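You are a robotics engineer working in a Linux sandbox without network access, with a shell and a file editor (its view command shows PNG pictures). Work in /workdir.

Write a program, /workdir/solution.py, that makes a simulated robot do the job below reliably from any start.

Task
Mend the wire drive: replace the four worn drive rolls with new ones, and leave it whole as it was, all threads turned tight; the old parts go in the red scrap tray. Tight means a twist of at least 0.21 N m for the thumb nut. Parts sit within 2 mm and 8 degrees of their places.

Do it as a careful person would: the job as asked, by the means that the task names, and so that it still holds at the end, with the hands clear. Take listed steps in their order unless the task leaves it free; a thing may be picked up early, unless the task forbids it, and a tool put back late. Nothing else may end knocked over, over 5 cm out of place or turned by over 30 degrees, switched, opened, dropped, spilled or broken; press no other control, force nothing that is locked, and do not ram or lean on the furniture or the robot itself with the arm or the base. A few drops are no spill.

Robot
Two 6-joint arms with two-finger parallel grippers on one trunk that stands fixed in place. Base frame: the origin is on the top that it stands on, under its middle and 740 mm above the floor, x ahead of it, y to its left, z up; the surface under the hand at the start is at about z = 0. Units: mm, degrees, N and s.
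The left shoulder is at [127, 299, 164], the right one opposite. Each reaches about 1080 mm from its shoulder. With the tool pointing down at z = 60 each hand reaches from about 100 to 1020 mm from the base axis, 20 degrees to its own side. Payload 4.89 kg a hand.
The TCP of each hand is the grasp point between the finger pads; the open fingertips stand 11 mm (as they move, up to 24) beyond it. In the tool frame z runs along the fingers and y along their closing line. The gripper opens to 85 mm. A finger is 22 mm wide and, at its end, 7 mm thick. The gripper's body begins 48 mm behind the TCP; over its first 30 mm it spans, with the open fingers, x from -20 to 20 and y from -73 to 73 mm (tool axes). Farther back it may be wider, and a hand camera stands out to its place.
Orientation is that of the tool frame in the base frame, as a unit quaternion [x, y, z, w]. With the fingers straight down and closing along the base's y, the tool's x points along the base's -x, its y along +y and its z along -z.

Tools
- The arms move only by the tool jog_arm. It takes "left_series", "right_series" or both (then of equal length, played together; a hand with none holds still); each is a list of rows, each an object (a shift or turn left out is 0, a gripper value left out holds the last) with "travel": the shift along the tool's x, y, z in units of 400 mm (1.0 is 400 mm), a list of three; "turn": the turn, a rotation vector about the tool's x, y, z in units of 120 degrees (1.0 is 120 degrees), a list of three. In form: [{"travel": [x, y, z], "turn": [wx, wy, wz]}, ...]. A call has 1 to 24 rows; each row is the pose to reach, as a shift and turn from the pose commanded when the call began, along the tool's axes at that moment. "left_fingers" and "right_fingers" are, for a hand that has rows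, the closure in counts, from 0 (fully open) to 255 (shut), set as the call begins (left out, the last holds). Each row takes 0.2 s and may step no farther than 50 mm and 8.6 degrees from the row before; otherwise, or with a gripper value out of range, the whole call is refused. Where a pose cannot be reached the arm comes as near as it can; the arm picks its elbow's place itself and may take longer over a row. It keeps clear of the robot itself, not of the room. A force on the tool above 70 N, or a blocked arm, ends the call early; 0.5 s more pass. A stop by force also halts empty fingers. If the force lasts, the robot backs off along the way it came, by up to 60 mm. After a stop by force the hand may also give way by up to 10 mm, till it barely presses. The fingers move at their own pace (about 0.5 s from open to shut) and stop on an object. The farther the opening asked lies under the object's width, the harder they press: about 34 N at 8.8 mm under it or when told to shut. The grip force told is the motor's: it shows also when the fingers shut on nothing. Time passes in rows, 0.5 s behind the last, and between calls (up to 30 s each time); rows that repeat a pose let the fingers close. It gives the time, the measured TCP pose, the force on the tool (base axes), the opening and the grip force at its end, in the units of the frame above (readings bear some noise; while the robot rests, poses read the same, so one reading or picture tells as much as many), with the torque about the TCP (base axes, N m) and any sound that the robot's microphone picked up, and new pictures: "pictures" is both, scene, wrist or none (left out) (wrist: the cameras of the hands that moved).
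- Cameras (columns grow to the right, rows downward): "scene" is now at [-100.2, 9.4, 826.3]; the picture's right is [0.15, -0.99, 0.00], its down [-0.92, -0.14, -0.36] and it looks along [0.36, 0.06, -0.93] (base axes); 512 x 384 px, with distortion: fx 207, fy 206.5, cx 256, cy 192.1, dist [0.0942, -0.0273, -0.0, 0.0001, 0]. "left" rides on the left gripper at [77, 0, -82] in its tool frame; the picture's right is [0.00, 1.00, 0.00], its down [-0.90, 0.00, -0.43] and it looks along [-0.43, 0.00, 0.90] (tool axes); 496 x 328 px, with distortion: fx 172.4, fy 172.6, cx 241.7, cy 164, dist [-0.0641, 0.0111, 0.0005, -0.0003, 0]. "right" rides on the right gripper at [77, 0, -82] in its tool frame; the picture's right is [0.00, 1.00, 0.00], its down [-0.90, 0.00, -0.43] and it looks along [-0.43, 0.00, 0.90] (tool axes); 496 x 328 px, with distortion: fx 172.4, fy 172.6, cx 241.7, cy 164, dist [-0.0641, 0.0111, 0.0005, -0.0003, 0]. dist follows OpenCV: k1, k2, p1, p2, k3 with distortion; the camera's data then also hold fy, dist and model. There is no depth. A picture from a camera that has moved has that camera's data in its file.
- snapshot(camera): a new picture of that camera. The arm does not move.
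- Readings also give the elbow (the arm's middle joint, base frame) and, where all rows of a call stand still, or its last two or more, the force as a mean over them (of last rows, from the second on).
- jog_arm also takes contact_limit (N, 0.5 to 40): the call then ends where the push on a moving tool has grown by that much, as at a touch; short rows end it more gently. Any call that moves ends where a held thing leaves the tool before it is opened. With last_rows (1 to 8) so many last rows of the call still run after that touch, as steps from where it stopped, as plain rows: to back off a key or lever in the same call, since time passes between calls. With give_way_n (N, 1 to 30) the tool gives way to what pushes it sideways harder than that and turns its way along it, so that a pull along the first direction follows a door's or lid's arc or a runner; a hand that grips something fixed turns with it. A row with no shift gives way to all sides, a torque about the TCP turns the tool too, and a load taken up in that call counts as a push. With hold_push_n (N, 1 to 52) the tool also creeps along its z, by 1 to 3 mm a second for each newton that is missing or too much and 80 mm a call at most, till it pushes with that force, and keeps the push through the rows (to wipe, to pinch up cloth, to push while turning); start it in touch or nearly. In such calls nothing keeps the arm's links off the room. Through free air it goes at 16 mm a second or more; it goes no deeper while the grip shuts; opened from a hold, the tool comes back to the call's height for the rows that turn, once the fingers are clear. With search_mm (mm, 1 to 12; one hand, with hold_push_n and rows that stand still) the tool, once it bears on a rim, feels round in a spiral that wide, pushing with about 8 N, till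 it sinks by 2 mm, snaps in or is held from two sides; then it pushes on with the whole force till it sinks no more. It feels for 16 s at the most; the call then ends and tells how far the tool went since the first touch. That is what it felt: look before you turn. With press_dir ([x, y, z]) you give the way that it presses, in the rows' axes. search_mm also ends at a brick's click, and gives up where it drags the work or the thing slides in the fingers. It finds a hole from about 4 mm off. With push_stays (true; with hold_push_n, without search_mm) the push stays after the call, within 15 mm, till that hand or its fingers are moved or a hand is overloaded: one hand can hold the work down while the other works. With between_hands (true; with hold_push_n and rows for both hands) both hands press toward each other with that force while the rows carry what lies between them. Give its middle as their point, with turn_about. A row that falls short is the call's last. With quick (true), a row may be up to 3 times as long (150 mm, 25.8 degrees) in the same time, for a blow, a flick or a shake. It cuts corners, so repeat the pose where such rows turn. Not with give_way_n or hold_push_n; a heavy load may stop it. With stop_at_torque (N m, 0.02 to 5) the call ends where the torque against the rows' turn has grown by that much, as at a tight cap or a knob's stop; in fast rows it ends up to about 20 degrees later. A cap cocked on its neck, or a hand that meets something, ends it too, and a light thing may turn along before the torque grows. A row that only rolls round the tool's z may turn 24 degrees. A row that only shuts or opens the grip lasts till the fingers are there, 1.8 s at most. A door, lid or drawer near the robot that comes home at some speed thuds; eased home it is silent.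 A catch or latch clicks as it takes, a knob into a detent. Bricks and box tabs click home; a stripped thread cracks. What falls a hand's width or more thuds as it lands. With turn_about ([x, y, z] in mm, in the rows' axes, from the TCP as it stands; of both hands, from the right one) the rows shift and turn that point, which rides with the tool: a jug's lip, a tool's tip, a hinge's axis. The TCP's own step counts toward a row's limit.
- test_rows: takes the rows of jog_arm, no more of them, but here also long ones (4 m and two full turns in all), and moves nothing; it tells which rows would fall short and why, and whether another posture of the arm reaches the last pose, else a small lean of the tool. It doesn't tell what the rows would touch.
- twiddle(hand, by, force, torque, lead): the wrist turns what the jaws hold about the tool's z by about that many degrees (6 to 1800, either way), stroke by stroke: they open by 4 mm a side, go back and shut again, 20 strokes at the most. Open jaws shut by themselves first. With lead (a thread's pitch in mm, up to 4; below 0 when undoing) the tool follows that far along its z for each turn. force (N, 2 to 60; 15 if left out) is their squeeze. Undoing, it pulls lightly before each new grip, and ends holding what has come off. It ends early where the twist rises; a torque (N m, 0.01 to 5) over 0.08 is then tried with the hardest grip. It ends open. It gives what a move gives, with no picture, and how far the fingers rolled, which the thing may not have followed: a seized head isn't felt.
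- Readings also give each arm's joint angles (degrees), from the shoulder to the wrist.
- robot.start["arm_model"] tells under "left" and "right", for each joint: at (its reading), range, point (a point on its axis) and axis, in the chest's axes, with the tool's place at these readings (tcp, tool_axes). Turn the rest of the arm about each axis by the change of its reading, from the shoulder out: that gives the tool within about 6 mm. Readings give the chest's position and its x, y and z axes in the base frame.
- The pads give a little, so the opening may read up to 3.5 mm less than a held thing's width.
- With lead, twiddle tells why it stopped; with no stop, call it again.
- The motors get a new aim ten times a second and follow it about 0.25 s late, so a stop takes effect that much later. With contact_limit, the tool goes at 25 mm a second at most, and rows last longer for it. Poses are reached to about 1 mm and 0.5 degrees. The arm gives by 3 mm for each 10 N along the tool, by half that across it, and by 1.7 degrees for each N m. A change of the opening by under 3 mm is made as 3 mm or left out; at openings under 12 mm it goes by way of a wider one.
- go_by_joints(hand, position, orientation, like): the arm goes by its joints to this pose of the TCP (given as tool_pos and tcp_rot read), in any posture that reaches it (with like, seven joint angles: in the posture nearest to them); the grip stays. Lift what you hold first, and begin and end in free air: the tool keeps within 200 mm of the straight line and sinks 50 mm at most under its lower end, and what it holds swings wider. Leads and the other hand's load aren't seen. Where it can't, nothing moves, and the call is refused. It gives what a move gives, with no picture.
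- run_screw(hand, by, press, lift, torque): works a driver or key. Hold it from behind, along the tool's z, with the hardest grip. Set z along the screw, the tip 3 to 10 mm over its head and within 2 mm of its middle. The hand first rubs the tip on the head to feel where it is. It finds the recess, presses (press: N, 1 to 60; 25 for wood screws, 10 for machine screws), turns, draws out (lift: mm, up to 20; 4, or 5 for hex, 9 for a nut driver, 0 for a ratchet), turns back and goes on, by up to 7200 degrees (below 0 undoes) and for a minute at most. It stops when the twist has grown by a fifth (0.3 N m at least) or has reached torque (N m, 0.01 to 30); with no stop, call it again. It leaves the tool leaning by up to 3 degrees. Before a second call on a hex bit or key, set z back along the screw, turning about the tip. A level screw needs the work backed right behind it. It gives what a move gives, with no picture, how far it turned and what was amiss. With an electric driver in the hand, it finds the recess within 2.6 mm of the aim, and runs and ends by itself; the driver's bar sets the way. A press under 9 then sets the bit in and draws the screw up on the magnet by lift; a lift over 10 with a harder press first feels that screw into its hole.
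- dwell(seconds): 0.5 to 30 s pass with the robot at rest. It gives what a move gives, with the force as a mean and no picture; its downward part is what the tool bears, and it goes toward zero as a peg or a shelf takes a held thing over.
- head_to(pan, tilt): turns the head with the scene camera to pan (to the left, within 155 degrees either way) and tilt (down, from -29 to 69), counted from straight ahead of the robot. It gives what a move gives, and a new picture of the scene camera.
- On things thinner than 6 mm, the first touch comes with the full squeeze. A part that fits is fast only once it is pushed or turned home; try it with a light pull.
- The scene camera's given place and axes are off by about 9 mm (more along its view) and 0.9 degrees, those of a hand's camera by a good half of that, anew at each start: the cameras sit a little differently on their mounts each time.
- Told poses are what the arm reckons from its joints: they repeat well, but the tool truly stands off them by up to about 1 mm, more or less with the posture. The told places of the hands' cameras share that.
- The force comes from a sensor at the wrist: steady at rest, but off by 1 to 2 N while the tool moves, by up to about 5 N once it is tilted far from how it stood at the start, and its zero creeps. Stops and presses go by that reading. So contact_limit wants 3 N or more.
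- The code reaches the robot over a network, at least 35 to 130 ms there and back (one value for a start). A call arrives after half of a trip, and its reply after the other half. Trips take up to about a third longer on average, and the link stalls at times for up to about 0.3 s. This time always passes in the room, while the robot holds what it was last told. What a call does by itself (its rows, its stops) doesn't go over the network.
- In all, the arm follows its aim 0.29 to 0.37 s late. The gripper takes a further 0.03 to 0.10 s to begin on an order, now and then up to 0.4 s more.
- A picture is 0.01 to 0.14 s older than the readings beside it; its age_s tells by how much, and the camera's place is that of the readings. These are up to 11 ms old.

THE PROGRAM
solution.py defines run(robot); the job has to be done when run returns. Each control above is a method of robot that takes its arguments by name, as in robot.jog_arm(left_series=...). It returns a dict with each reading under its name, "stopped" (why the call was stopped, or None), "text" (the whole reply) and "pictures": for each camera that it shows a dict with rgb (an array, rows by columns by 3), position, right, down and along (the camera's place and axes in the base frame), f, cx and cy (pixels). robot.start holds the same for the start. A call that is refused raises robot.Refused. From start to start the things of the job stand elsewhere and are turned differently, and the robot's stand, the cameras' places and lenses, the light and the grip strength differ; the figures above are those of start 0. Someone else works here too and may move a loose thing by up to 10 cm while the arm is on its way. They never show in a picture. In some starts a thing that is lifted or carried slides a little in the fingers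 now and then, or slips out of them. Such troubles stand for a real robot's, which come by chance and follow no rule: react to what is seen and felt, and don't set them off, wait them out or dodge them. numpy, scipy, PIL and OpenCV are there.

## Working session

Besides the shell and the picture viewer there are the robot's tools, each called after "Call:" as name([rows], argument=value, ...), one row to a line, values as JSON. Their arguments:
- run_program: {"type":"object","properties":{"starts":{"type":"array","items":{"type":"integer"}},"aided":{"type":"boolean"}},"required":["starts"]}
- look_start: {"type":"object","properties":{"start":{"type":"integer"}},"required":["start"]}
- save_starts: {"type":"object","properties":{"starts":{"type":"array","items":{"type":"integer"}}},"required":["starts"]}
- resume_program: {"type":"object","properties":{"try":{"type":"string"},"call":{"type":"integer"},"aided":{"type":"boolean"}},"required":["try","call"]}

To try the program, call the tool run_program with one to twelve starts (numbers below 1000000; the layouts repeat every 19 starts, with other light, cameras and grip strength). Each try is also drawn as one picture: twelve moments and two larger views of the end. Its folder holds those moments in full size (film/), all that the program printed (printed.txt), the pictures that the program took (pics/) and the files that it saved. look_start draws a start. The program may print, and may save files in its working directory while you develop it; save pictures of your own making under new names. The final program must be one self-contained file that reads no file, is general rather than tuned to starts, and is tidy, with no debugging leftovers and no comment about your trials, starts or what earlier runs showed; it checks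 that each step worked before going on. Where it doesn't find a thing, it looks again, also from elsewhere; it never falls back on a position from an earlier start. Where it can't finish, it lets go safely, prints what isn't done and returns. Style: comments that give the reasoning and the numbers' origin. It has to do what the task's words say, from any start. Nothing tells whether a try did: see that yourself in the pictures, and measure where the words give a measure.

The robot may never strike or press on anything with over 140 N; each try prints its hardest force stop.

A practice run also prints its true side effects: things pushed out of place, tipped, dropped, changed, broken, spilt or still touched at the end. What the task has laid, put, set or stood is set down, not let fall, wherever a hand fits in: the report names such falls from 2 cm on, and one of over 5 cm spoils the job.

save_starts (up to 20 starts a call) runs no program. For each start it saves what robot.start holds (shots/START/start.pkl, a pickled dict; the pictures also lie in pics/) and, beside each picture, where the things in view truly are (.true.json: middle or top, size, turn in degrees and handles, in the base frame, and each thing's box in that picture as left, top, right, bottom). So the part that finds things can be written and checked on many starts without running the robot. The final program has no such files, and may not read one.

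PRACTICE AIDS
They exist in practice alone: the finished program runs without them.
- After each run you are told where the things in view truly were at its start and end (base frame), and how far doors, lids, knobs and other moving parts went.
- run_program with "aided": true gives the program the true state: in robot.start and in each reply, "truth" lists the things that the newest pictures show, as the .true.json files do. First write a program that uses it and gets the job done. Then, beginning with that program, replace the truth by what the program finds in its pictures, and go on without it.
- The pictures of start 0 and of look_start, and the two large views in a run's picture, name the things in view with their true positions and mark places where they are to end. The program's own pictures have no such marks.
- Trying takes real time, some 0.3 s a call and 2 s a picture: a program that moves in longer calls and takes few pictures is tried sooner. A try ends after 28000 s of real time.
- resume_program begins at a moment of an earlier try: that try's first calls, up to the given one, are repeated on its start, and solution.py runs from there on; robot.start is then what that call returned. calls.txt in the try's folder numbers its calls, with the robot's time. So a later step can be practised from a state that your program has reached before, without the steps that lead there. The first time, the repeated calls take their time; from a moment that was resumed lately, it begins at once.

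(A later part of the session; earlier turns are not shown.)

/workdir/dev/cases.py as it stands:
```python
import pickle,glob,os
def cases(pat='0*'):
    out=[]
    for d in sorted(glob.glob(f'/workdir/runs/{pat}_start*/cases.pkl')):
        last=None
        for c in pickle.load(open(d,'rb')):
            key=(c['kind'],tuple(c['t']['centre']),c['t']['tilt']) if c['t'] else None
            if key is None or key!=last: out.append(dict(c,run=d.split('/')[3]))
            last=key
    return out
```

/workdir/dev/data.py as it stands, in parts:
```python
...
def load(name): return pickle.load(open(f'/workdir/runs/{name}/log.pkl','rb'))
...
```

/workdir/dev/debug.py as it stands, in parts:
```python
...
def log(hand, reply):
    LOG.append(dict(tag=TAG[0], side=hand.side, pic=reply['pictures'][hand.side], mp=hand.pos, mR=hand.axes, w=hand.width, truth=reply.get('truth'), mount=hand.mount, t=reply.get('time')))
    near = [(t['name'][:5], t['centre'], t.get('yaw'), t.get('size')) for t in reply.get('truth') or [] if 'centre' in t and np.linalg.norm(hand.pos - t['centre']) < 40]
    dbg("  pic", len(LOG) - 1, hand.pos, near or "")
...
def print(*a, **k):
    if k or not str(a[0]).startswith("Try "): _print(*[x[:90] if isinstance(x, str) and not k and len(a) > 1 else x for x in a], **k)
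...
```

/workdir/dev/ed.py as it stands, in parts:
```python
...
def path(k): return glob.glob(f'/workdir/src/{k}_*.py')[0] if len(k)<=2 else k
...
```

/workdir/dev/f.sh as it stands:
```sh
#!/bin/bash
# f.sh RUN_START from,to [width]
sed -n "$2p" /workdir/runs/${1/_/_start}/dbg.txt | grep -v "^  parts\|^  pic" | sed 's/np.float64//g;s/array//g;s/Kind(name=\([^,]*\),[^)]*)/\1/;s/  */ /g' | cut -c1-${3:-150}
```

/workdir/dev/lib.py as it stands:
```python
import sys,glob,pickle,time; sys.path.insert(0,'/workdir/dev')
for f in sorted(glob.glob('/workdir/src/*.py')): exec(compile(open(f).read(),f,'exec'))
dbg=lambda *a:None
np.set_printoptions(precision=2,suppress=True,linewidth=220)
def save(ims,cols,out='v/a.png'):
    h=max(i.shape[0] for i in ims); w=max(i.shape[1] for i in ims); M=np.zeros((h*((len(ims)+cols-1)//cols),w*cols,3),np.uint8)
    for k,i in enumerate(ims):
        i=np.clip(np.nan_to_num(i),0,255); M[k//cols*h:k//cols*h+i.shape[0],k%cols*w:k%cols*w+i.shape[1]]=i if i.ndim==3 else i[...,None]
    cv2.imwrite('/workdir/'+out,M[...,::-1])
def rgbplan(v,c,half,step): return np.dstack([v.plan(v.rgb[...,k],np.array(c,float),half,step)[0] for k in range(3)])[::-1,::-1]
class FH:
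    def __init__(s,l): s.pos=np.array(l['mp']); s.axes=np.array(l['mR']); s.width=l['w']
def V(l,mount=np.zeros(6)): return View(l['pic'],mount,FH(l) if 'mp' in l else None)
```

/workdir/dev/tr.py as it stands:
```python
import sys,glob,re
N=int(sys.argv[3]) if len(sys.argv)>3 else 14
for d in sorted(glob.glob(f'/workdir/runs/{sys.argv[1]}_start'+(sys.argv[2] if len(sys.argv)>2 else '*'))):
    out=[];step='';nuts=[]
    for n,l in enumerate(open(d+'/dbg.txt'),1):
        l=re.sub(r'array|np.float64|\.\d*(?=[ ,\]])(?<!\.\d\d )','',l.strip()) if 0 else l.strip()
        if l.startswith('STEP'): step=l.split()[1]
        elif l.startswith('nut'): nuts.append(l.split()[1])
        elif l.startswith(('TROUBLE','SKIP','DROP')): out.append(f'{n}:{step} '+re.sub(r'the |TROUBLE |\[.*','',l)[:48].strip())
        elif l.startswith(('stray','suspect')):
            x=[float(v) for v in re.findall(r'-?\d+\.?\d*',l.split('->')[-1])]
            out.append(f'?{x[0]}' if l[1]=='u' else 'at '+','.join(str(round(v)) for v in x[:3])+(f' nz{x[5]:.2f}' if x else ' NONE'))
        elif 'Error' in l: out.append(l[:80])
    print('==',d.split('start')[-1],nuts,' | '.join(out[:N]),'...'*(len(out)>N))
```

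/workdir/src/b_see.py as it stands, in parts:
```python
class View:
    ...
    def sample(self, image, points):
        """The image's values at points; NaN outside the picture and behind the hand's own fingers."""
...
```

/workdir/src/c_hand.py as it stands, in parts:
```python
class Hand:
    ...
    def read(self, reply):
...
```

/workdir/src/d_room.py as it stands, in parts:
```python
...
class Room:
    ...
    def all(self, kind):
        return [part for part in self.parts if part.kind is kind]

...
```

Call:
run_program(starts=[55,56,57,58,59,60,61,62,63,64,65,66])

```text
start 55: the program ran to its end; ended at 1732 s after 799 calls; force stops 0; side effects: none; picture: runs/025_start55/film.png
truly, at the start (base frame, mm): new drive roll middle [110.0, 14.0, 6.0], turned -163.0 degrees; new drive roll middle [428.0, 247.0, 6.0], turned 103.0 degrees; new drive roll middle [308.0, 158.0, 6.0], turned -27.0 degrees; new drive roll middle [418.0, 165.0, 6.0], turned 56.0 degrees; keeper plate middle [300.0, -30.0, 91.0], turned -90.0 degrees; thumb nut middle [300.0, 62.0, 104.0], turned -90.0 degrees; thumb nut middle [300.0, -122.0, 104.0], turned -90.0 degrees; worn drive roll middle [279.0, 8.0, 80.0], turned -90.0 degrees; worn drive roll middle [279.0, -68.0, 80.0], turned -90.0 degrees; worn drive roll middle [320.0, 8.0, 80.0], turned -90.0 degrees; worn drive roll middle [320.0, -68.0, 80.0], turned -90.0 degrees; red scrap tray top [230.0, -249.0, 4.0], turned -86.0 degrees; leaflet middle [589.0, -114.0, 133.0], turned -86.0 degrees; corner block middle [482.0, -455.0, 22.0], turned -90.0 degrees; corner block middle [377.0, -455.0, 22.0], turned -90.0 degrees; stop pin middle [290.0, -424.0, 30.0], turned 90.0 degrees
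truly, at the end (base frame, mm): new drive roll middle [279.0, -68.0, 80.0], turned -150.0 degrees; new drive roll middle [320.0, 8.0, 80.0], turned 88.0 degrees; new drive roll middle [320.0, -68.0, 80.0], turned 30.0 degrees; new drive roll middle [280.0, 8.0, 80.0], turned 32.0 degrees; keeper plate middle [300.0, -30.0, 91.0], turned -90.0 degrees; thumb nut middle [300.0, 62.0, 104.0], turned -136.0 degrees; thumb nut middle [300.0, -122.0, 104.0], turned -20.0 degrees; worn drive roll middle [195.0, -225.0, 10.0], turned -175.0 degrees; worn drive roll middle [259.0, -218.0, 10.0], turned -175.0 degrees; worn drive roll middle [200.0, -283.0, 10.0], turned -175.0 degrees; worn drive roll middle [264.0, -275.0, 10.0], turned -179.0 degrees; red scrap tray top [230.0, -249.0, 4.0], turned -86.0 degrees; leaflet middle [589.0, -114.0, 133.0], turned -86.0 degrees
Done.

start 56: the program ran to its end; ended at 1176 s after 438 calls; force stops 0; side effects: none; picture: runs/025_start56/film.png
truly, at the start (base frame, mm): new drive roll middle [293.0, 262.0, 6.0], turned -63.0 degrees; new drive roll middle [402.0, 180.0, 6.0], turned 146.0 degrees; new drive roll middle [142.0, 169.0, 6.0], turned -30.0 degrees; new drive roll middle [251.0, 187.0, 6.0], turned -16.0 degrees; keeper plate middle [250.0, -80.0, 91.0], turned -90.0 degrees; thumb nut middle [250.0, 12.0, 104.0], turned -90.0 degrees; thumb nut middle [250.0, -172.0, 104.0], turned -90.0 degrees; worn drive roll middle [229.0, -42.0, 80.0], turned -90.0 degrees; worn drive roll middle [229.0, -118.0, 80.0], turned -90.0 degrees; worn drive roll middle [270.0, -42.0, 80.0], turned -90.0 degrees; worn drive roll middle [270.0, -118.0, 80.0], turned -90.0 degrees; red scrap tray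 top [260.0, -326.0, 4.0], turned -113.0 degrees; leaflet middle [547.0, -111.0, 133.0], turned -90.0 degrees; corner block middle [432.0, -505.0, 22.0], turned -90.0 degrees; red scrap tray middle [260.0, -326.0, 15.0], turned -113.0 degrees; corner block middle [327.0, -505.0, 22.0], turned -90.0 degrees
truly, at the end (base frame, mm): new drive roll middle [271.0, -42.0, 80.0], turned -89.0 degrees; new drive roll middle [229.0, -42.0, 80.0], turned 149.0 degrees; new drive roll middle [229.0, -118.0, 80.0], turned -31.0 degrees; new drive roll middle [271.0, -118.0, 80.0], turned -30.0 degrees; keeper plate middle [250.0, -80.0, 91.0], turned -90.0 degrees; thumb nut middle [250.0, 12.0, 104.0], turned -136.0 degrees; thumb nut middle [250.0, -172.0, 104.0], turned -29.0 degrees; worn drive roll middle [278.0, -367.0, 10.0], turned 156.0 degrees; worn drive roll middle [301.0, -314.0, 10.0], turned -25.0 degrees; worn drive roll middle [219.0, -340.0, 10.0], turned 155.0 degrees; worn drive roll middle [244.0, -286.0, 10.0], turned 155.0 degrees; red scrap tray top [260.0, -326.0, 4.0], turned -113.0 degrees; leaflet middle [547.0, -111.0, 133.0], turned -90.0 degrees
Done.

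start 57: the program ran to its end; ended at 1368 s after 564 calls; force stops 0; side effects: none; picture: runs/025_start57/film.png
truly, at the start (base frame, mm): new drive roll middle [197.0, 342.0, 6.0], turned -4.0 degrees; new drive roll middle [107.0, 124.0, 6.0], turned -97.0 degrees; new drive roll middle [297.0, 377.0, 6.0], turned -66.0 degrees; new drive roll middle [141.0, 250.0, 6.0], turned -27.0 degrees; keeper plate middle [250.0, 120.0, 91.0], turned -90.0 degrees; thumb nut middle [250.0, 212.0, 104.0], turned -90.0 degrees; thumb nut middle [250.0, 28.0, 104.0], turned -90.0 degrees; worn drive roll middle [229.0, 158.0, 80.0], turned -90.0 degrees; worn drive roll middle [229.0, 82.0, 80.0], turned -90.0 degrees; worn drive roll middle [270.0, 158.0, 80.0], turned -90.0 degrees; worn drive roll middle [270.0, 82.0, 80.0], turned -90.0 degrees; red scrap tray top [183.0, -111.0, 4.0], turned -93.0 degrees; leaflet middle [516.0, 205.0, 133.0], turned -95.0 degrees
truly, at the end (base frame, mm): new drive roll middle [230.0, 158.0, 80.0], turned 30.0 degrees; new drive roll middle [230.0, 82.0, 80.0], turned -91.0 degrees; new drive roll middle [271.0, 158.0, 80.0], turned -91.0 degrees; new drive roll middle [271.0, 82.0, 80.0], turned -30.0 degrees; keeper plate middle [250.0, 120.0, 91.0], turned -90.0 degrees; thumb nut middle [250.0, 212.0, 104.0], turned -171.0 degrees; thumb nut middle [250.0, 28.0, 104.0], turned -21.0 degrees; worn drive roll middle [211.0, -141.0, 10.0], turned 0.0 degrees; worn drive roll middle [148.0, -136.0, 10.0], turned -5.0 degrees; worn drive roll middle [216.0, -86.0, 10.0], turned -5.0 degrees; worn drive roll middle [152.0, -80.0, 10.0], turned -5.0 degrees; red scrap tray top [183.0, -111.0, 4.0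], turned -93.0 degrees; stop pin middle [240.0, -274.0, 30.0], turned 90.0 degrees; red scrap tray middle [183.0, -111.0, 15.0], turned -93.0 degrees; corner block middle [327.0, -305.0, 22.0], turned -90.0 degrees
Done.

start 58: the program ran to its end; ended at 1323 s after 516 calls; force stops 0; side effects: none; picture: runs/025_start58/film.png
truly, at the start (base frame, mm): new drive roll middle [275.0, 242.0, 6.0], turned 112.0 degrees; new drive roll middle [108.0, 80.0, 6.0], turned 176.0 degrees; new drive roll middle [370.0, 340.0, 6.0], turned 108.0 degrees; keeper plate middle [250.0, 70.0, 91.0], turned -90.0 degrees; thumb nut middle [250.0, 162.0, 104.0], turned -90.0 degrees; thumb nut middle [250.0, -22.0, 104.0], turned -90.0 degrees; worn drive roll middle [229.0, 108.0, 80.0], turned -90.0 degrees; worn drive roll middle [229.0, 32.0, 80.0], turned -90.0 degrees; red scrap tray top [199.0, -157.0, 4.0], turned -56.0 degrees; leaflet middle [553.0, 18.0, 133.0], turned -98.0 degrees; corner block middle [432.0, -355.0, 22.0], turned -90.0 degrees
truly, at the end (base frame, mm): new drive roll middle [270.0, 32.0, 80.0], turned 29.0 degrees; new drive roll middle [230.0, 32.0, 80.0], turned 90.0 degrees; new drive roll middle [230.0, 108.0, 80.0], turned 149.0 degrees; new drive roll middle [271.0, 108.0, 80.0], turned 150.0 degrees; keeper plate middle [250.0, 70.0, 91.0], turned -90.0 degrees; thumb nut middle [250.0, 162.0, 104.0], turned -80.0 degrees; thumb nut middle [250.0, -22.0, 104.0], turned -20.0 degrees; worn drive roll middle [156.0, -153.0, 10.0], turned -145.0 degrees; worn drive roll middle [210.0, -114.0, 10.0], turned -145.0 degrees; worn drive roll middle [188.0, -200.0, 10.0], turned -145.0 degrees; worn drive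 roll middle [243.0, -160.0, 10.0], turned -145.0 degrees; red scrap tray top [199.0, -157.0, 4.0], turned -56.0 degrees; leaflet middle [553.0, 18.0, 133.0], turned -98.0 degrees; red scrap tray middle [199.0, -157.0, 15.0], turned -56.0 degrees
Done.

start 59: the program ran to its end; ended at 1356 s after 512 calls; force stops 0; side effects: none; picture: runs/025_start59/film.png
truly, at the start (base frame, mm): new drive roll middle [198.0, 262.0, 6.0], turned -127.0 degrees; new drive roll middle [450.0, 327.0, 6.0], turned 68.0 degrees; new drive roll middle [287.0, 304.0, 6.0], turned -165.0 degrees; new drive roll middle [179.0, 159.0, 6.0], turned 89.0 degrees; keeper plate middle [300.0, 70.0, 91.0], turned -90.0 degrees; thumb nut middle [300.0, 162.0, 104.0], turned -90.0 degrees; thumb nut middle [300.0, -22.0, 104.0], turned -90.0 degrees; worn drive roll middle [279.0, 108.0, 80.0], turned -90.0 degrees; worn drive roll middle [279.0, 32.0, 80.0], turned -90.0 degrees; worn drive roll middle [320.0, 108.0, 80.0], turned -90.0 degrees; worn drive roll middle [320.0, 32.0, 80.0], turned -90.0 degrees; red scrap tray top [307.0, -184.0, 4.0], turned -109.0 degrees; leaflet middle [563.0, 4.0, 133.0], turned -85.0 degrees; red scrap tray middle [307.0, -184.0, 15.0], turned -109.0 degrees; corner block middle [482.0, -355.0, 22.0], turned -90.0 degrees; corner block middle [377.0, -355.0, 22.0], turned -90.0 degrees
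truly, at the end (base frame, mm): new drive roll middle [320.0, 32.0, 80.0], turned -148.0 degrees; new drive roll middle [320.0, 108.0, 80.0], turned 89.0 degrees; new drive roll middle [280.0, 108.0, 80.0], turned -150.0 degrees; new drive roll middle [280.0, 32.0, 80.0], turned 89.0 degrees; keeper plate middle [300.0, 70.0, 91.0], turned -90.0 degrees; thumb nut middle [300.0, 162.0, 104.0], turned -91.0 degrees; thumb nut middle [300.0, -22.0, 104.0], turned -32.0 degrees; worn drive roll middle [328.0, -222.0, 10.0], turned -20.0 degrees; worn drive roll middle [267.0, -201.0, 10.0], turned -20.0 degrees; worn drive roll middle [347.0, -170.0, 10.0], turned -16.0 degrees; worn drive roll middle [288.0, -147.0, 10.0], turned -20.0 degrees; red scrap tray top [307.0, -184.0, 4.0], turned -109.0 degrees; leaflet middle [563.0, 4.0, 133.0], turned -85.0 degrees; red scrap tray middle [307.0, -184.0, 15.0], turned -109.0 degrees; stop pin middle [290.0, -324.0, 30.0], turned 90.0 degrees
Done.

start 60: the program ran to its end; ended at 1317 s after 489 calls; force stops 0; side effects: none; picture: runs/025_start60/film.png
truly, at the start (base frame, mm): new drive roll middle [321.0, 291.0, 6.0], turned 99.0 degrees; new drive roll middle [161.0, 69.0, 6.0], turned -85.0 degrees; new drive roll middle [387.0, 348.0, 6.0], turned -67.0 degrees; new drive roll middle [119.0, 151.0, 6.0], turned -176.0 degrees; keeper plate middle [300.0, 70.0, 91.0], turned -90.0 degrees; thumb nut middle [300.0, 162.0, 104.0], turned -90.0 degrees; thumb nut middle [300.0, -22.0, 104.0], turned -90.0 degrees; worn drive roll middle [279.0, 108.0, 80.0], turned -90.0 degrees; worn drive roll middle [279.0, 32.0, 80.0], turned -90.0 degrees; worn drive roll middle [320.0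, 108.0, 80.0], turned -90.0 degrees; worn drive roll middle [320.0, 32.0, 80.0], turned -90.0 degrees; red scrap tray top [232.0, -152.0, 4.0], turned -90.0 degrees; leaflet middle [563.0, 123.0, 133.0], turned -79.0 degrees; red scrap tray middle [232.0, -152.0, 15.0], turned -90.0 degrees
truly, at the end (base frame, mm): new drive roll middle [280.0, 108.0, 80.0], turned -150.0 degrees; new drive roll middle [280.0, 32.0, 80.0], turned -90.0 degrees; new drive roll middle [321.0, 108.0, 80.0], turned -30.0 degrees; new drive roll middle [321.0, 32.0, 80.0], turned -149.0 degrees; keeper plate middle [300.0, 70.0, 91.0], turned -90.0 degrees; thumb nut middle [300.0, 162.0, 104.0], turned -78.0 degrees; thumb nut middle [300.0, -22.0, 104.0], turned 105.0 degrees; worn drive roll middle [200.0, -123.0, 10.0], turned 0.0 degrees; worn drive roll middle [264.0, -125.0, 10.0], turned 0.0 degrees; worn drive roll middle [200.0, -180.0, 10.0], turned 0.0 degrees; worn drive roll middle [264.0, -180.0, 10.0], turned 0.0 degrees; red scrap tray top [232.0, -152.0, 4.0], turned -90.0 degrees; red scrap tray middle [232.0, -152.0, 15.0], turned -90.0 degrees; leaflet middle [563.0, 123.0, 133.0], turned -79.0 degrees
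Done.

start 61: the program ran to its end; ended at 1339 s after 522 calls; force stops 0; side effects: none; picture: runs/025_start61/film.png
truly, at the start (base frame, mm): new drive roll middle [197.0, -86.0, 6.0], turned 125.0 degrees; new drive roll middle [147.0, 252.0, 6.0], turned -21.0 degrees; new drive roll middle [285.0, 220.0, 6.0], turned 169.0 degrees; new drive roll middle [135.0, -14.0, 6.0], turned 65.0 degrees; keeper plate middle [300.0, -30.0, 91.0], turned -90.0 degrees; thumb nut middle [300.0, 62.0, 104.0], turned -90.0 degrees; thumb nut middle [300.0, -122.0, 104.0], turned -90.0 degrees; worn drive roll middle [279.0, 8.0, 80.0], turned -90.0 degrees; worn drive roll middle [279.0, -68.0, 80.0], turned -90.0 degrees; worn drive roll middle [320.0, 8.0, 80.0], turned -90.0 degrees; worn drive roll middle [320.0, -68.0, 80.0], turned -90.0 degrees; red scrap tray top [341.0, -280.0, 4.0], turned -76.0 degrees; leaflet middle [584.0, -109.0, 133.0], turned -92.0 degrees; red scrap tray middle [341.0, -280.0, 15.0], turned -76.0 degrees; corner block middle [482.0, -455.0, 22.0], turned -90.0 degrees; corner block middle [377.0, -455.0, 22.0], turned -90.0 degrees
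truly, at the end (base frame, mm): new drive roll middle [280.0, -68.0, 80.0], turned 150.0 degrees; new drive roll middle [321.0, 8.0, 80.0], turned -31.0 degrees; new drive roll middle [280.0, 8.0, 80.0], turned 151.0 degrees; new drive roll middle [321.0, -68.0, 80.0], turned 29.0 degrees; keeper plate middle [300.0, -30.0, 91.0], turned -90.0 degrees; thumb nut middle [300.0, 62.0, 104.0], turned -152.0 degrees; thumb nut middle [300.0, -122.0, 104.0], turned 153.0 degrees; worn drive roll middle [302.0, -259.0, 10.0], turned -165.0 degrees; worn drive roll middle [364.0, -244.0, 10.0], turned -165.0 degrees; worn drive roll middle [316.0, -314.0, 10.0], turned -165.0 degrees; worn drive roll middle [378.0, -298.0, 10.0], turned -165.0 degrees; red scrap tray top [341.0, -280.0, 4.0], turned -76.0 degrees; leaflet middle [570.0, -115.0, 133.0], turned -88.0 degrees; red scrap tray middle [341.0, -280.0, 15.0], turned -76.0 degrees
Done.

start 62: the program ran to its end; ended at 1303 s after 482 calls; force stops 0; side effects: none; picture: runs/025_start62/film.png
truly, at the start (base frame, mm): new drive roll middle [215.0, -38.0, 6.0], turned -71.0 degrees; new drive roll middle [402.0, 153.0, 6.0], turned 111.0 degrees; new drive roll middle [156.0, 224.0, 6.0], turned -99.0 degrees; new drive roll middle [178.0, 82.0, 6.0], turned 82.0 degrees; keeper plate middle [300.0, -30.0, 91.0], turned -90.0 degrees; thumb nut middle [300.0, 62.0, 104.0], turned -90.0 degrees; thumb nut middle [300.0, -122.0, 104.0], turned -90.0 degrees; worn drive roll middle [279.0, 8.0, 80.0], turned -90.0 degrees; worn drive roll middle [280.0, -68.0, 80.0], turned -90.0 degrees; red scrap tray top [279.0, -289.0, 4.0], turned -98.0 degrees; leaflet middle [577.0, -138.0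, 133.0], turned -93.0 degrees; corner block middle [482.0, -455.0, 22.0], turned -90.0 degrees; corner block middle [482.0, -560.0, 22.0], turned -90.0 degrees; corner block middle [377.0, -455.0, 22.0], turned -90.0 degrees; corner block middle [377.0, -560.0, 22.0], turned -90.0 degrees
truly, at the end (base frame, mm): new drive roll middle [280.0, -68.0, 80.0], turned -90.0 degrees; new drive roll middle [280.0, 8.0, 80.0], turned 90.0 degrees; new drive roll middle [321.0, 8.0, 80.0], turned -89.0 degrees; new drive roll middle [321.0, -68.0, 80.0], turned 91.0 degrees; keeper plate middle [300.0, -29.0, 91.0], turned -90.0 degrees; thumb nut middle [300.0, 62.0, 104.0], turned -135.0 degrees; thumb nut middle [300.0, -122.0, 104.0], turned -148.0 degrees; worn drive roll middle [251.0, -256.0, 10.0], turned 170.0 degrees; worn drive roll middle [305.0, -323.0, 10.0], turned -10.0 degrees; worn drive roll middle [241.0, -314.0, 10.0], turned 170.0 degrees; worn drive roll middle [314.0, -267.0, 10.0], turned -10.0 degrees; red scrap tray top [279.0, -289.0, 4.0], turned -98.0 degrees; leaflet middle [577.0, -138.0, 133.0], turned -93.0 degrees
Done.

start 63: the program ran to its end; ended at 1266 s after 490 calls; force stops 0; side effects: none; picture: runs/025_start63/film.png
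truly, at the start (base frame, mm): new drive roll middle [296.0, 447.0, 6.0], turned 170.0 degrees; new drive roll middle [490.0, 385.0, 6.0], turned -150.0 degrees; new drive roll middle [335.0, 303.0, 6.0], turned -90.0 degrees; new drive roll middle [129.0, 166.0, 6.0], turned -122.0 degrees; keeper plate middle [300.0, 120.0, 91.0], turned -90.0 degrees; thumb nut middle [300.0, 212.0, 104.0], turned -90.0 degrees; thumb nut middle [300.0, 28.0, 104.0], turned -90.0 degrees; worn drive roll middle [279.0, 158.0, 80.0], turned -90.0 degrees; worn drive roll middle [279.0, 82.0, 80.0], turned -90.0 degrees; worn drive roll middle [320.0, 158.0, 80.0], turned -90.0 degrees; worn drive roll middle [320.0, 82.0, 80.0], turned -90.0 degrees; red scrap tray top [254.0, -97.0, 4.0], turned -78.0 degrees; leaflet middle [528.0, 110.0, 133.0], turned -87.0 degrees; corner block middle [482.0, -305.0, 22.0], turned -90.0 degrees; red scrap tray middle [254.0, -97.0, 15.0], turned -78.0 degrees
truly, at the end (base frame, mm): new drive roll middle [280.0, 158.0, 80.0], turned -150.0 degrees; new drive roll middle [321.0, 158.0, 80.0], turned 151.0 degrees; new drive roll middle [321.0, 82.0, 80.0], turned -90.0 degrees; new drive roll middle [280.0, 82.0, 80.0], turned -150.0 degrees; keeper plate middle [300.0, 120.0, 91.0], turned -90.0 degrees; thumb nut middle [300.0, 212.0, 104.0], turned -138.0 degrees; thumb nut middle [300.0, 28.0, 104.0], turned -93.0 degrees; worn drive roll middle [217.0, -73.0, 10.0], turned -170.0 degrees; worn drive roll middle [279.0, -62.0, 10.0], turned -170.0 degrees; worn drive roll middle [226.0, -129.0, 10.0], turned -170.0 degrees; worn drive roll middle [290.0, -118.0, 10.0], turned -170.0 degrees; red scrap tray top [254.0, -97.0,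 4.0], turned -78.0 degrees; leaflet middle [528.0, 110.0, 133.0], turned -87.0 degrees; red scrap tray middle [254.0, -97.0, 15.0], turned -78.0 degrees; stop pin middle [290.0, -274.0, 30.0], turned 90.0 degrees; corner block middle [377.0, -305.0, 22.0], turned -90.0 degrees
Done.

start 64: the program ran to its end; ended at 1296 s after 523 calls; force stops 0; side effects: none; picture: runs/025_start64/film.png
truly, at the start (base frame, mm): new drive roll middle [329.0, 203.0, 6.0], turned -1.0 degrees; new drive roll middle [436.0, 142.0, 6.0], turned 179.0 degrees; new drive roll middle [446.0, 71.0, 6.0], turned -146.0 degrees; new drive roll middle [107.0, 39.0, 6.0], turned -125.0 degrees; keeper plate middle [300.0, -30.0, 91.0], turned -90.0 degrees; thumb nut middle [300.0, 62.0, 104.0], turned -90.0 degrees; thumb nut middle [300.0, -122.0, 104.0], turned -90.0 degrees; worn drive roll middle [279.0, 8.0, 80.0], turned -90.0 degrees; worn drive roll middle [279.0, -68.0, 80.0], turned -90.0 degrees; worn drive roll middle [320.0, 8.0, 80.0], turned -90.0 degrees; worn drive roll middle [320.0, -68.0, 80.0], turned -90.0 degrees; red scrap tray top [311.0, -261.0, 4.0], turned -116.0 degrees; leaflet middle [599.0, -71.0, 133.0], turned -94.0 degrees; corner block middle [482.0, -455.0, 22.0], turned -90.0 degrees; red scrap tray middle [311.0, -261.0, 15.0], turned -116.0 degrees; corner block middle [377.0, -455.0, 22.0], turned -90.0 degrees
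truly, at the end (base frame, mm): new drive roll middle [321.0, -68.0, 80.0], turned -27.0 degrees; new drive roll middle [280.0, -68.0, 80.0], turned -150.0 degrees; new drive roll middle [321.0, 8.0, 80.0], turned -151.0 degrees; new drive roll middle [280.0, 8.0, 80.0], turned -150.0 degrees; keeper plate middle [300.0, -30.0, 91.0], turned -90.0 degrees; thumb nut middle [300.0, 62.0, 104.0], turned 124.0 degrees; thumb nut middle [300.0, -122.0, 104.0], turned -27.0 degrees; worn drive roll middle [328.0, -301.0, 10.0], turned -11.0 degrees; worn drive roll middle [270.0, -274.0, 10.0], turned -25.0 degrees; worn drive roll middle [350.0, -250.0, 10.0], turned -25.0 degrees; worn drive roll middle [294.0, -224.0, 10.0], turned -28.0 degrees; red scrap tray top [311.0, -260.0, 4.0], turned -116.0 degrees; leaflet middle [599.0, -71.0, 133.0], turned -94.0 degrees; red scrap tray middle [311.0, -260.0, 15.0], turned -116.0 degrees
Done.

start 65: the program ran to its end; ended at 1291 s after 469 calls; force stops 0; side effects: none; picture: runs/025_start65/film.png
truly, at the start (base frame, mm): new drive roll middle [185.0, 72.0, 6.0], turned 50.0 degrees; new drive roll middle [385.0, 386.0, 6.0], turned -116.0 degrees; new drive roll middle [384.0, 301.0, 6.0], turned -105.0 degrees; new drive roll middle [146.0, 151.0, 6.0], turned -98.0 degrees; keeper plate middle [300.0, 120.0, 91.0], turned -90.0 degrees; thumb nut middle [300.0, 212.0, 104.0], turned -90.0 degrees; thumb nut middle [300.0, 28.0, 104.0], turned -90.0 degrees; worn drive roll middle [279.0, 158.0, 80.0], turned -90.0 degrees; worn drive roll middle [279.0, 82.0, 80.0], turned -90.0 degrees; worn drive roll middle [320.0, 158.0, 80.0], turned -90.0 degrees; worn drive roll middle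 [320.0, 82.0, 80.0], turned -90.0 degrees; red scrap tray top [302.0, -94.0, 4.0], turned -98.0 degrees; leaflet middle [571.0, 0.0, 133.0], turned -94.0 degrees; corner block middle [482.0, -305.0, 22.0], turned -90.0 degrees; red scrap tray middle [302.0, -94.0, 15.0], turned -98.0 degrees; corner block middle [377.0, -305.0, 22.0], turned -90.0 degrees
truly, at the end (base frame, mm): new drive roll middle [279.0, 82.0, 80.0], turned 91.0 degrees; new drive roll middle [321.0, 158.0, 80.0], turned -89.0 degrees; new drive roll middle [280.0, 158.0, 80.0], turned -90.0 degrees; new drive roll middle [320.0, 82.0, 80.0], turned -90.0 degrees; keeper plate middle [300.0, 120.0, 91.0], turned -90.0 degrees; thumb nut middle [300.0, 212.0, 104.0], turned -78.0 degrees; thumb nut middle [300.0, 28.0, 104.0], turned -108.0 degrees; worn drive roll middle [328.0, -125.0, 10.0], turned -10.0 degrees; worn drive roll middle [265.0, -114.0, 10.0], turned -10.0 degrees; worn drive roll middle [337.0, -72.0, 10.0], turned -10.0 degrees; worn drive roll middle [275.0, -59.0, 10.0], turned -10.0 degrees; red scrap tray top [302.0, -94.0, 4.0], turned -98.0 degrees; leaflet middle [571.0, 0.0, 133.0], turned -94.0 degrees; red scrap tray middle [302.0, -94.0, 15.0], turned -98.0 degrees; stop pin middle [290.0, -274.0, 30.0], turned 90.0 degrees; corner block middle [377.0, -305.0, 22.0], turned -90.0 degrees
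Done.

start 66: the program ran to its end; ended at 1380 s after 523 calls; force stops 0; side effects: none; picture: runs/025_start66/film.png
truly, at the start (base frame, mm): new drive roll middle [326.0, 294.0, 6.0], turned -159.0 degrees; new drive roll middle [153.0, 317.0, 6.0], turned -37.0 degrees; new drive roll middle [335.0, 403.0, 6.0], turned 26.0 degrees; new drive roll middle [145.0, 124.0, 6.0], turned 68.0 degrees; keeper plate middle [250.0, 120.0, 91.0], turned -90.0 degrees; thumb nut middle [250.0, 212.0, 104.0], turned -90.0 degrees; thumb nut middle [250.0, 28.0, 104.0], turned -90.0 degrees; worn drive roll middle [229.0, 158.0, 80.0], turned -90.0 degrees; worn drive roll middle [229.0, 82.0, 80.0], turned -90.0 degrees; worn drive roll middle [270.0, 158.0, 80.0], turned -90.0 degrees; worn drive roll middle [270.0, 82.0, 80.0], turned -90.0 degrees; red scrap tray top [318.0, -131.0, 4.0], turned -88.0 degrees; leaflet middle [534.0, 115.0, 133.0], turned -89.0 degrees; red scrap tray middle [318.0, -131.0, 15.0], turned -88.0 degrees
truly, at the end (base frame, mm): new drive roll middle [271.0, 82.0, 80.0], turned 149.0 degrees; new drive roll middle [230.0, 158.0, 80.0], turned -30.0 degrees; new drive roll middle [271.0, 158.0, 80.0], turned -151.0 degrees; new drive roll middle [230.0, 82.0, 80.0], turned 152.0 degrees; keeper plate middle [250.0, 120.0, 91.0], turned -90.0 degrees; thumb nut middle [250.0, 212.0, 104.0], turned -81.0 degrees; thumb nut middle [250.0, 28.0, 104.0], turned -33.0 degrees; worn drive roll middle [285.0, -104.0, 10.0], turned 0.0 degrees; worn drive roll middle [349.0, -104.0, 10.0], turned 0.0 degrees; worn drive roll middle [285.0, -160.0, 10.0], turned 0.0 degrees; worn drive roll middle [349.0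, -160.0, 10.0], turned 0.0 degrees; red scrap tray top [318.0, -131.0, 4.0], turned -88.0 degrees; red scrap tray middle [318.0, -131.0, 15.0], turned -88.0 degrees; leaflet middle [534.0, 115.0, 133.0], turned -89.0 degrees; stop pin middle [240.0, -274.0, 30.0], turned 90.0 degrees; corner block middle [327.0, -305.0, 22.0], turned -90.0 degrees
Done.
```

```bash
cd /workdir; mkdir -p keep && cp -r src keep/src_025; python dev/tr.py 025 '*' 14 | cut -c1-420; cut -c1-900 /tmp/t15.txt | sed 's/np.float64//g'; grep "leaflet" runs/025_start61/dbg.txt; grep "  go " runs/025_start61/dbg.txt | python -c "
import sys,re
for l in sys.stdin:
    P=eval(l[l.index('['):l.rindex(']')+1])
    if max(p[0] for p in P)>400: print(l.strip())"
```

```text
== 55 ['0.29', '0.26'] 76:remove right arm stopped in row 4 (right hand): held th | ?1.44 | at 182,-31,4 nz1.00 | 98:remove fingers met something on their way round keeper | ?1.44 | at 182,-31,4 nz1.00 | 120:remove fingers met something on their way round keeper | ?1.44 | at 182,-31,4 nz1.00 | 142:remove keeper plate lies in a tight corner | ?1.44 | at 181,11,4 nz1.00 | 165:remove fingers met something on their way r
== 56 ['0.36', '0.31']  
== 57 ['0.26', '0.3']  
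== 58 ['0.28', '0.31'] 234:fit fingers did not close on new roll 
== 59 ['0.31', '0.32'] 171:fit right arm stopped in row 6 (right hand): held th | ?1.12 | at 183,148,6 nz1.00 
== 60 ['0.32', '0.29'] 193:fit fingers did not close on new roll 
== 61 ['0.27', '0.34'] 243:fit right arm stopped in row 8 (right hand): held th | ?1.42 | at 339,184,4 nz1.00 
== 62 ['0.44', '0.27']  
== 63 ['0.27', '0.26']  
== 64 ['0.41', '0.49'] 122:scrap right arm stopped in row 4 (right hand): held th | ?1.3 | at 192,2,6 nz1.00 
== 65 ['0.31', '0.34']  
== 66 ['0.3', '0.39']  
n 56 score/err/tilt/neg/far [0.54 0.91 1.23] [ 0.3   1.45 63.62] [  0.     0.   132.25] [0.2  0.52 0.7 ] [0.53 0.81 1.32]
w 61 score/err/tilt/neg/far [0.73 1.   1.31] [0.2 0.7 1.5] [0. 0. 3.] [0.2  0.38 0.6 ] [0.47 0.86 1.24]
t 33 score/err/tilt/neg/far [0.62 1.12 1.35] [ 0.3   0.9  13.36] [ 0.  0. 43.] [0.37 0.45 0.68] [0.6  1.   1.35]
k 23 score/err/tilt/neg/far [1.08 1.36 1.43] [0.61 1.7  8.86] [0. 0. 5.] [0. 0. 0.] [1.05 1.35 1.44]
1 t (-19, -92, 108) 0 0.62 88.5 70 rank 3 0.59 36
2 w (-54, -145, 9) 7 1.09 3.1 -7 rank 0 0.95 25
18 k (-135, 1, 13) 20 1.29 3.1 1 rank 0 1.34 76
25 n (90, -32, 58) 13 0.67 0.6 8 rank 1 0.69 42
27 n (-59, 39, 11) 0 0.55 11.4 70 rank 2 0.56 16
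32 n (-145, 178, 6) 0 1.03 0.5 0 rank 9 0.53 69
47 n (94, 75, 11) 180 0.83 1.2 0 rank 1 0.79 56
49 n (64, 281, 20) 90 0.63 7.5 27 rank 0 0.65 12
61 n (6, 39, 91) 58 0.55 11.4 122 rank 2 0.56 28
63 n (62, 84, 25) 90 0.61 84.1 90 rank 9 0.59 56
64 k (248, -270, 13) 5 1.32 9.8 -5 rank 0 1.29 2
66 k (214, -269, 13) 5 1.32 9.5 -5 rank 0 1.3 1
72 w (-7, 39, 91) 60 0.62 0.2 3 rank 0 0.64 33
78 w (-191, -107, 6) 0 0.76 0.3 0 rank 9 0.35 71
80 w (157, -315, 6) 0 0.91 0.9 0 rank 9 0.3 447
90 n (24, -38, 87) 20 1.05 1.7 -20 rank 0 1.12 22
91 n (-75, -24, 20) 90 0.86 1.7 -1 rank 1 0.67 32
94 t (-51, -93, 74) 0 0.61 1.7 0 rank 0 0.7 8
95 t (190, 63, 11) 155 0.8 1.4 25 rank 0 0.89 182
103 w (-23, -38, 87) 22 1.0 2.0 -22 rank 0 1.06 22
108 n (301, -249, 20) 90 0.62 1.8 -6 rank 0 0.62 22
117 n (5, -39, 98) 20 0.54 13.2 160 rank 9 0.61 9
118 n (-91, -43, 6) 0 0.87 3.7 0 rank 0 1.21 8
121 n (-18, -41, 92) 0 0.54 43.6 180 rank 9 0.66 12
126 n (227, 369, 6) 180 1.12 1.1 0 rank 9 0.53 518
128 t (-188, -106, 15) 90 0.86 5.4 23 rank 1 0.97 106
129 t (43, -92, 74) 0 0.76 1.2 0 rank 2 0.79 55
138 n (19, -41, 87) 23 1.03 2.8 -23 rank 0 1.15 12
139 n (4, -37, 98) 20 0.53 13.7 160 rank 9 0.56 11
140 n (22, -36, 87) 22 0.95 2.4 -22 rank 0 1.09 15
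143 n (160, 25, 20) 90 0.72 1.4 -2 rank 2 0.73 96
145 t (-305, -64, 6) 180 0.07 25.3 -180 rank 9 0.61 254
149 t (-83, 202, 15) 42 0.92 3.5 18 rank 0 1.0 194
150 t (-83, 202, 15) 90 0.82 3.3 13 rank 9 0.0 101
151 t (0, 92, 114) 0 0.86 5.1 0 rank 0 0.85 15
155 w (-184, -124, 20) 90 1.19 0.7 0 rank 1 0.76 22
159 w (-31, -242, 10) 0 0.79 0.9 0 rank 9 0.48 279
161 w (-104, 116, 6) 0 0.59 0.8 0 rank 9 0.47 397
170 n (-24, -39, 92) 0 0.57 71.9 102 rank 9 0.5 30
172 n (2, -38, 98) 19 0.48 63.1 102 rank 9 0.52 27
176 n (0, -38, 103) 0 0.5 65.2 123 rank 9 0.54 30
178 t (61, 248, 15) 90 1.07 3.1 10 rank 9 0.61 356
neg [(48, 'n', 1.04, (27, 207, 8)), (131, 't', 0.94, (-94, 52, 16)), (47, 'n', 0.74, (24, 209, 3)), (50, 'n', 0.73, (8, 135, 17)), (130, 't', 0.72, (-97, -95, 11)), (89, 'w', 0.69, (52, -236, 11)), (90, 'n', 0.69, (23, 34, 81)), (43, 'n', 0.68, (-63, -175, 17)), (120, 'n', 0.68, (24, 36, 78)), (140, 'n', 0.68, (23, 34, 81)), (117, 'n', 0.67, (-21, 38, 76)), (176, 'n', 0.67, (-21, 42, 76)), (56, 't', 0.66, (133, -10, 26)), (129, 't', 0.66, (-96, 0, 15)), (153, 'w', 0.65, (-67, -170, 24)), (121, 'n', 0.64, (-21, 38, 76)), (139, 'n', 0.64, (-19, 38, 77)), (163, 'w', 0.64, (24, -270, 9)), (1, 't', 0.62, (4, -116, 24)), (63, 'n', 0.62, (20, 38, 77)), (172, 'n', 0.62, (24, 34, 76)), (108, 'n', 0.61, (440, -386, 17)), (168, 'n', 0.61, (-61, -134, 17)), (170, 'n', 0.61, (-21, 39, 76))]
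leaflet [497.03 -99.02  -1.67] 0.9923678905392687
go r [(547, 120, 320, 0)] 0
go r [(300, -30, 139, 90), (455, 265, 139, 135), (455, 265, 62, 135)] 0
go r [(455, 265, 62, 135)] 0
go r [(455, 265, 71, 135)] 0
go r [(455, 265, 71, -45)] 0
go r [(455, 265, 51, -45)] 0
go r [(401, 208, 81, 15)] 0
go r [(401, 208, 61, 15)] 0
```

```bash
cd /workdir && ls runs/025_start61/film | tr '\n' ' '; cat > /tmp/lf.py <<'EOF'
import sys; sys.path.insert(0,'/workdir/dev')
exec(open('/workdir/dev/sim.py').read())
L=pickle.load(open('/workdir/runs/025_start61/log.pkl','rb'))
for i,l in enumerate(L[1:],1):
    v=V(l,L[-1]['mount'] if l['side']=='right' else l['mount']); out=[]
    for y in (-250,80):
        xs=np.arange(440,540.); w=v.sample(v.wood,np.column_stack([xs,xs*0+y,xs*0]))
        k=np.where((w[:-1]>.5)&(w[1:]<=.5))[0]; out.append(int(xs[k[-1]]) if len(k) and np.isfinite(w).all() else None)
    if any(out): print(i,l['tag'][:4],l['mp'].round().astype(int).tolist(),out,end=' | ')
EOF
OMP_NUM_THREADS=1 python /tmp/lf.py; echo; dev/f.sh 025_55 70,330 150 | grep "TROUBLE\|stray\|drag\| grip \|grasp" | head -40
```

```text
00_0s.png 01_26s.png 02_52s.png 03_80s.png 04_103s.png 05_247s.png 06_395s.png 07_560s.png 08_697s.png 09_863s.png 10_1094s.png 11_1339s.png 1 star [370, -42, 300] [482, 491] | 4 star [378, 45, 159] [None, 490] | 5 star [302, -32, 160] [None, 495] | 7 star [377, -30, 300] [483, 496] | 8 star [306, -32, 160] [None, 497] | 9 star [383, 45, 160] [None, 496] | 13 star [377, -229, 321] [483, 494] | 14 star [266, -30, 320] [None, 494] | 15 star [326, 220, 320] [None, 494] | 16 star [547, 121, 320] [482, 493] | 24 read [376, 8, 161] [None, 495] | 25 chec [384, -261, 151] [485, None] | 27 scra [383, -267, 151] [486, None] | 28 scra [379, -298, 69] [486, None] | 29 scra [384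, -267, 150] [484, None] | 31 scra [383, -268, 150] [486, None] | 32 scra [317, -314, 70] [488, None] | 33 scra [383, -267, 150] [485, None] | 51 chec [377, 9, 159] [None, 497] | 54 fit [331, 254, 220] [None, 485] | 56 fit [276, 222, 220] [None, 467] | 61 fit [352, 189, 134] [None, 486] | 77 chec [383, -268, 151] [481, None] | 
 grasp keeper plate [-0.47 -0.03 -0.2 ] 56.1
TROUBLE the right arm stopped in row 4 (right hand): the held thing left the tool [179.5 -29.7 139.1] 533.7
 stray keeper plate (([182.02, -31.14, 4. ]), ([0., 0., 1.]))
 grip right 216 [182.02 -31.14 21. ] 89 0 26
TROUBLE the fingers met something on their way round the keeper plate [182.1 -31.1 32.4] 592.0
 stray keeper plate (([182.21, -31.11, 4. ]), ([0., 0., 1.]))
 grip right 371 [182.18 -33.96 23.1 ] 89 15 26
TROUBLE the fingers met something on their way round the keeper plate [181.8 -37.2 35. ] 650.3
 stray keeper plate (([182.03, -31.23, 4. ]), ([0., 0., 1.]))
 drag [ 0.67 0.63 -0.09] [ 0. 60. 0.] -31 0
TROUBLE the keeper plate lies in a tight corner [182. 27.9 28. ] 718.4
 stray keeper plate (([180.54, 11.11, 4. ]), ([0., 0., 1.]))
 grip right 138 [180.54 11.11 21. ] 89 0 24
TROUBLE the fingers met something on their way round the keeper plate [180.5 11.2 31.3] 782.5
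 stray keeper plate (([180.66, 10.91, 4. ]), ([0., 0., 1.]))
 grip right 291 [180.64 8.06 23.1 ] 89 15 24
TROUBLE the fingers met something on their way round the keeper plate [179.5 7.1 28.1] 840.9
 stray keeper plate (([180.56, 10.71, 4. ]), ([0., 0., 1.]))
 drag [-0.26 0.19 -0.09] [ 0. 60. 0.] 150 0
TROUBLE the keeper plate lies in a tight corner [182. 70.3 27.8] 903.1
 stray keeper plate (([181.76, 60.02, 4. ]), ([0., 0., 1.]))
 grip right 141 [181.84 67.79 22.33] 89 -45 24
 grasp keeper plate [-0.14 2.41 2.37] 56.1
TROUBLE the right arm stopped in row 8 (right hand): the held thing left the tool [181.5 89.1 44.1] 966.9
 stray keeper plate (([181.36, 70.27, 4. ]), ([0., 0., 1.]))
 grip right 74 [181.43 78.05 22.33] 89 -45 24
 grasp keeper plate [ 0.17 0.55 -0.13] 56.1
 grasp worn roll [0.1 0.28 0.2 ] 39.9
 grasp worn roll [0.5 0.36 0.1 ] 39.9
 grasp worn roll [0.55 0.18 0.4 ] 39.9
 grasp worn roll [ 0.05 -0.24 0.3 ] 39.9
 grip right 108 [109.36 14.27 25. ] 170 0 91
 grip right 92 [110.17 14.21 25. ] 168 0 94
 grasp new roll [-0.07 0.09 0.7 ] 39.9
```

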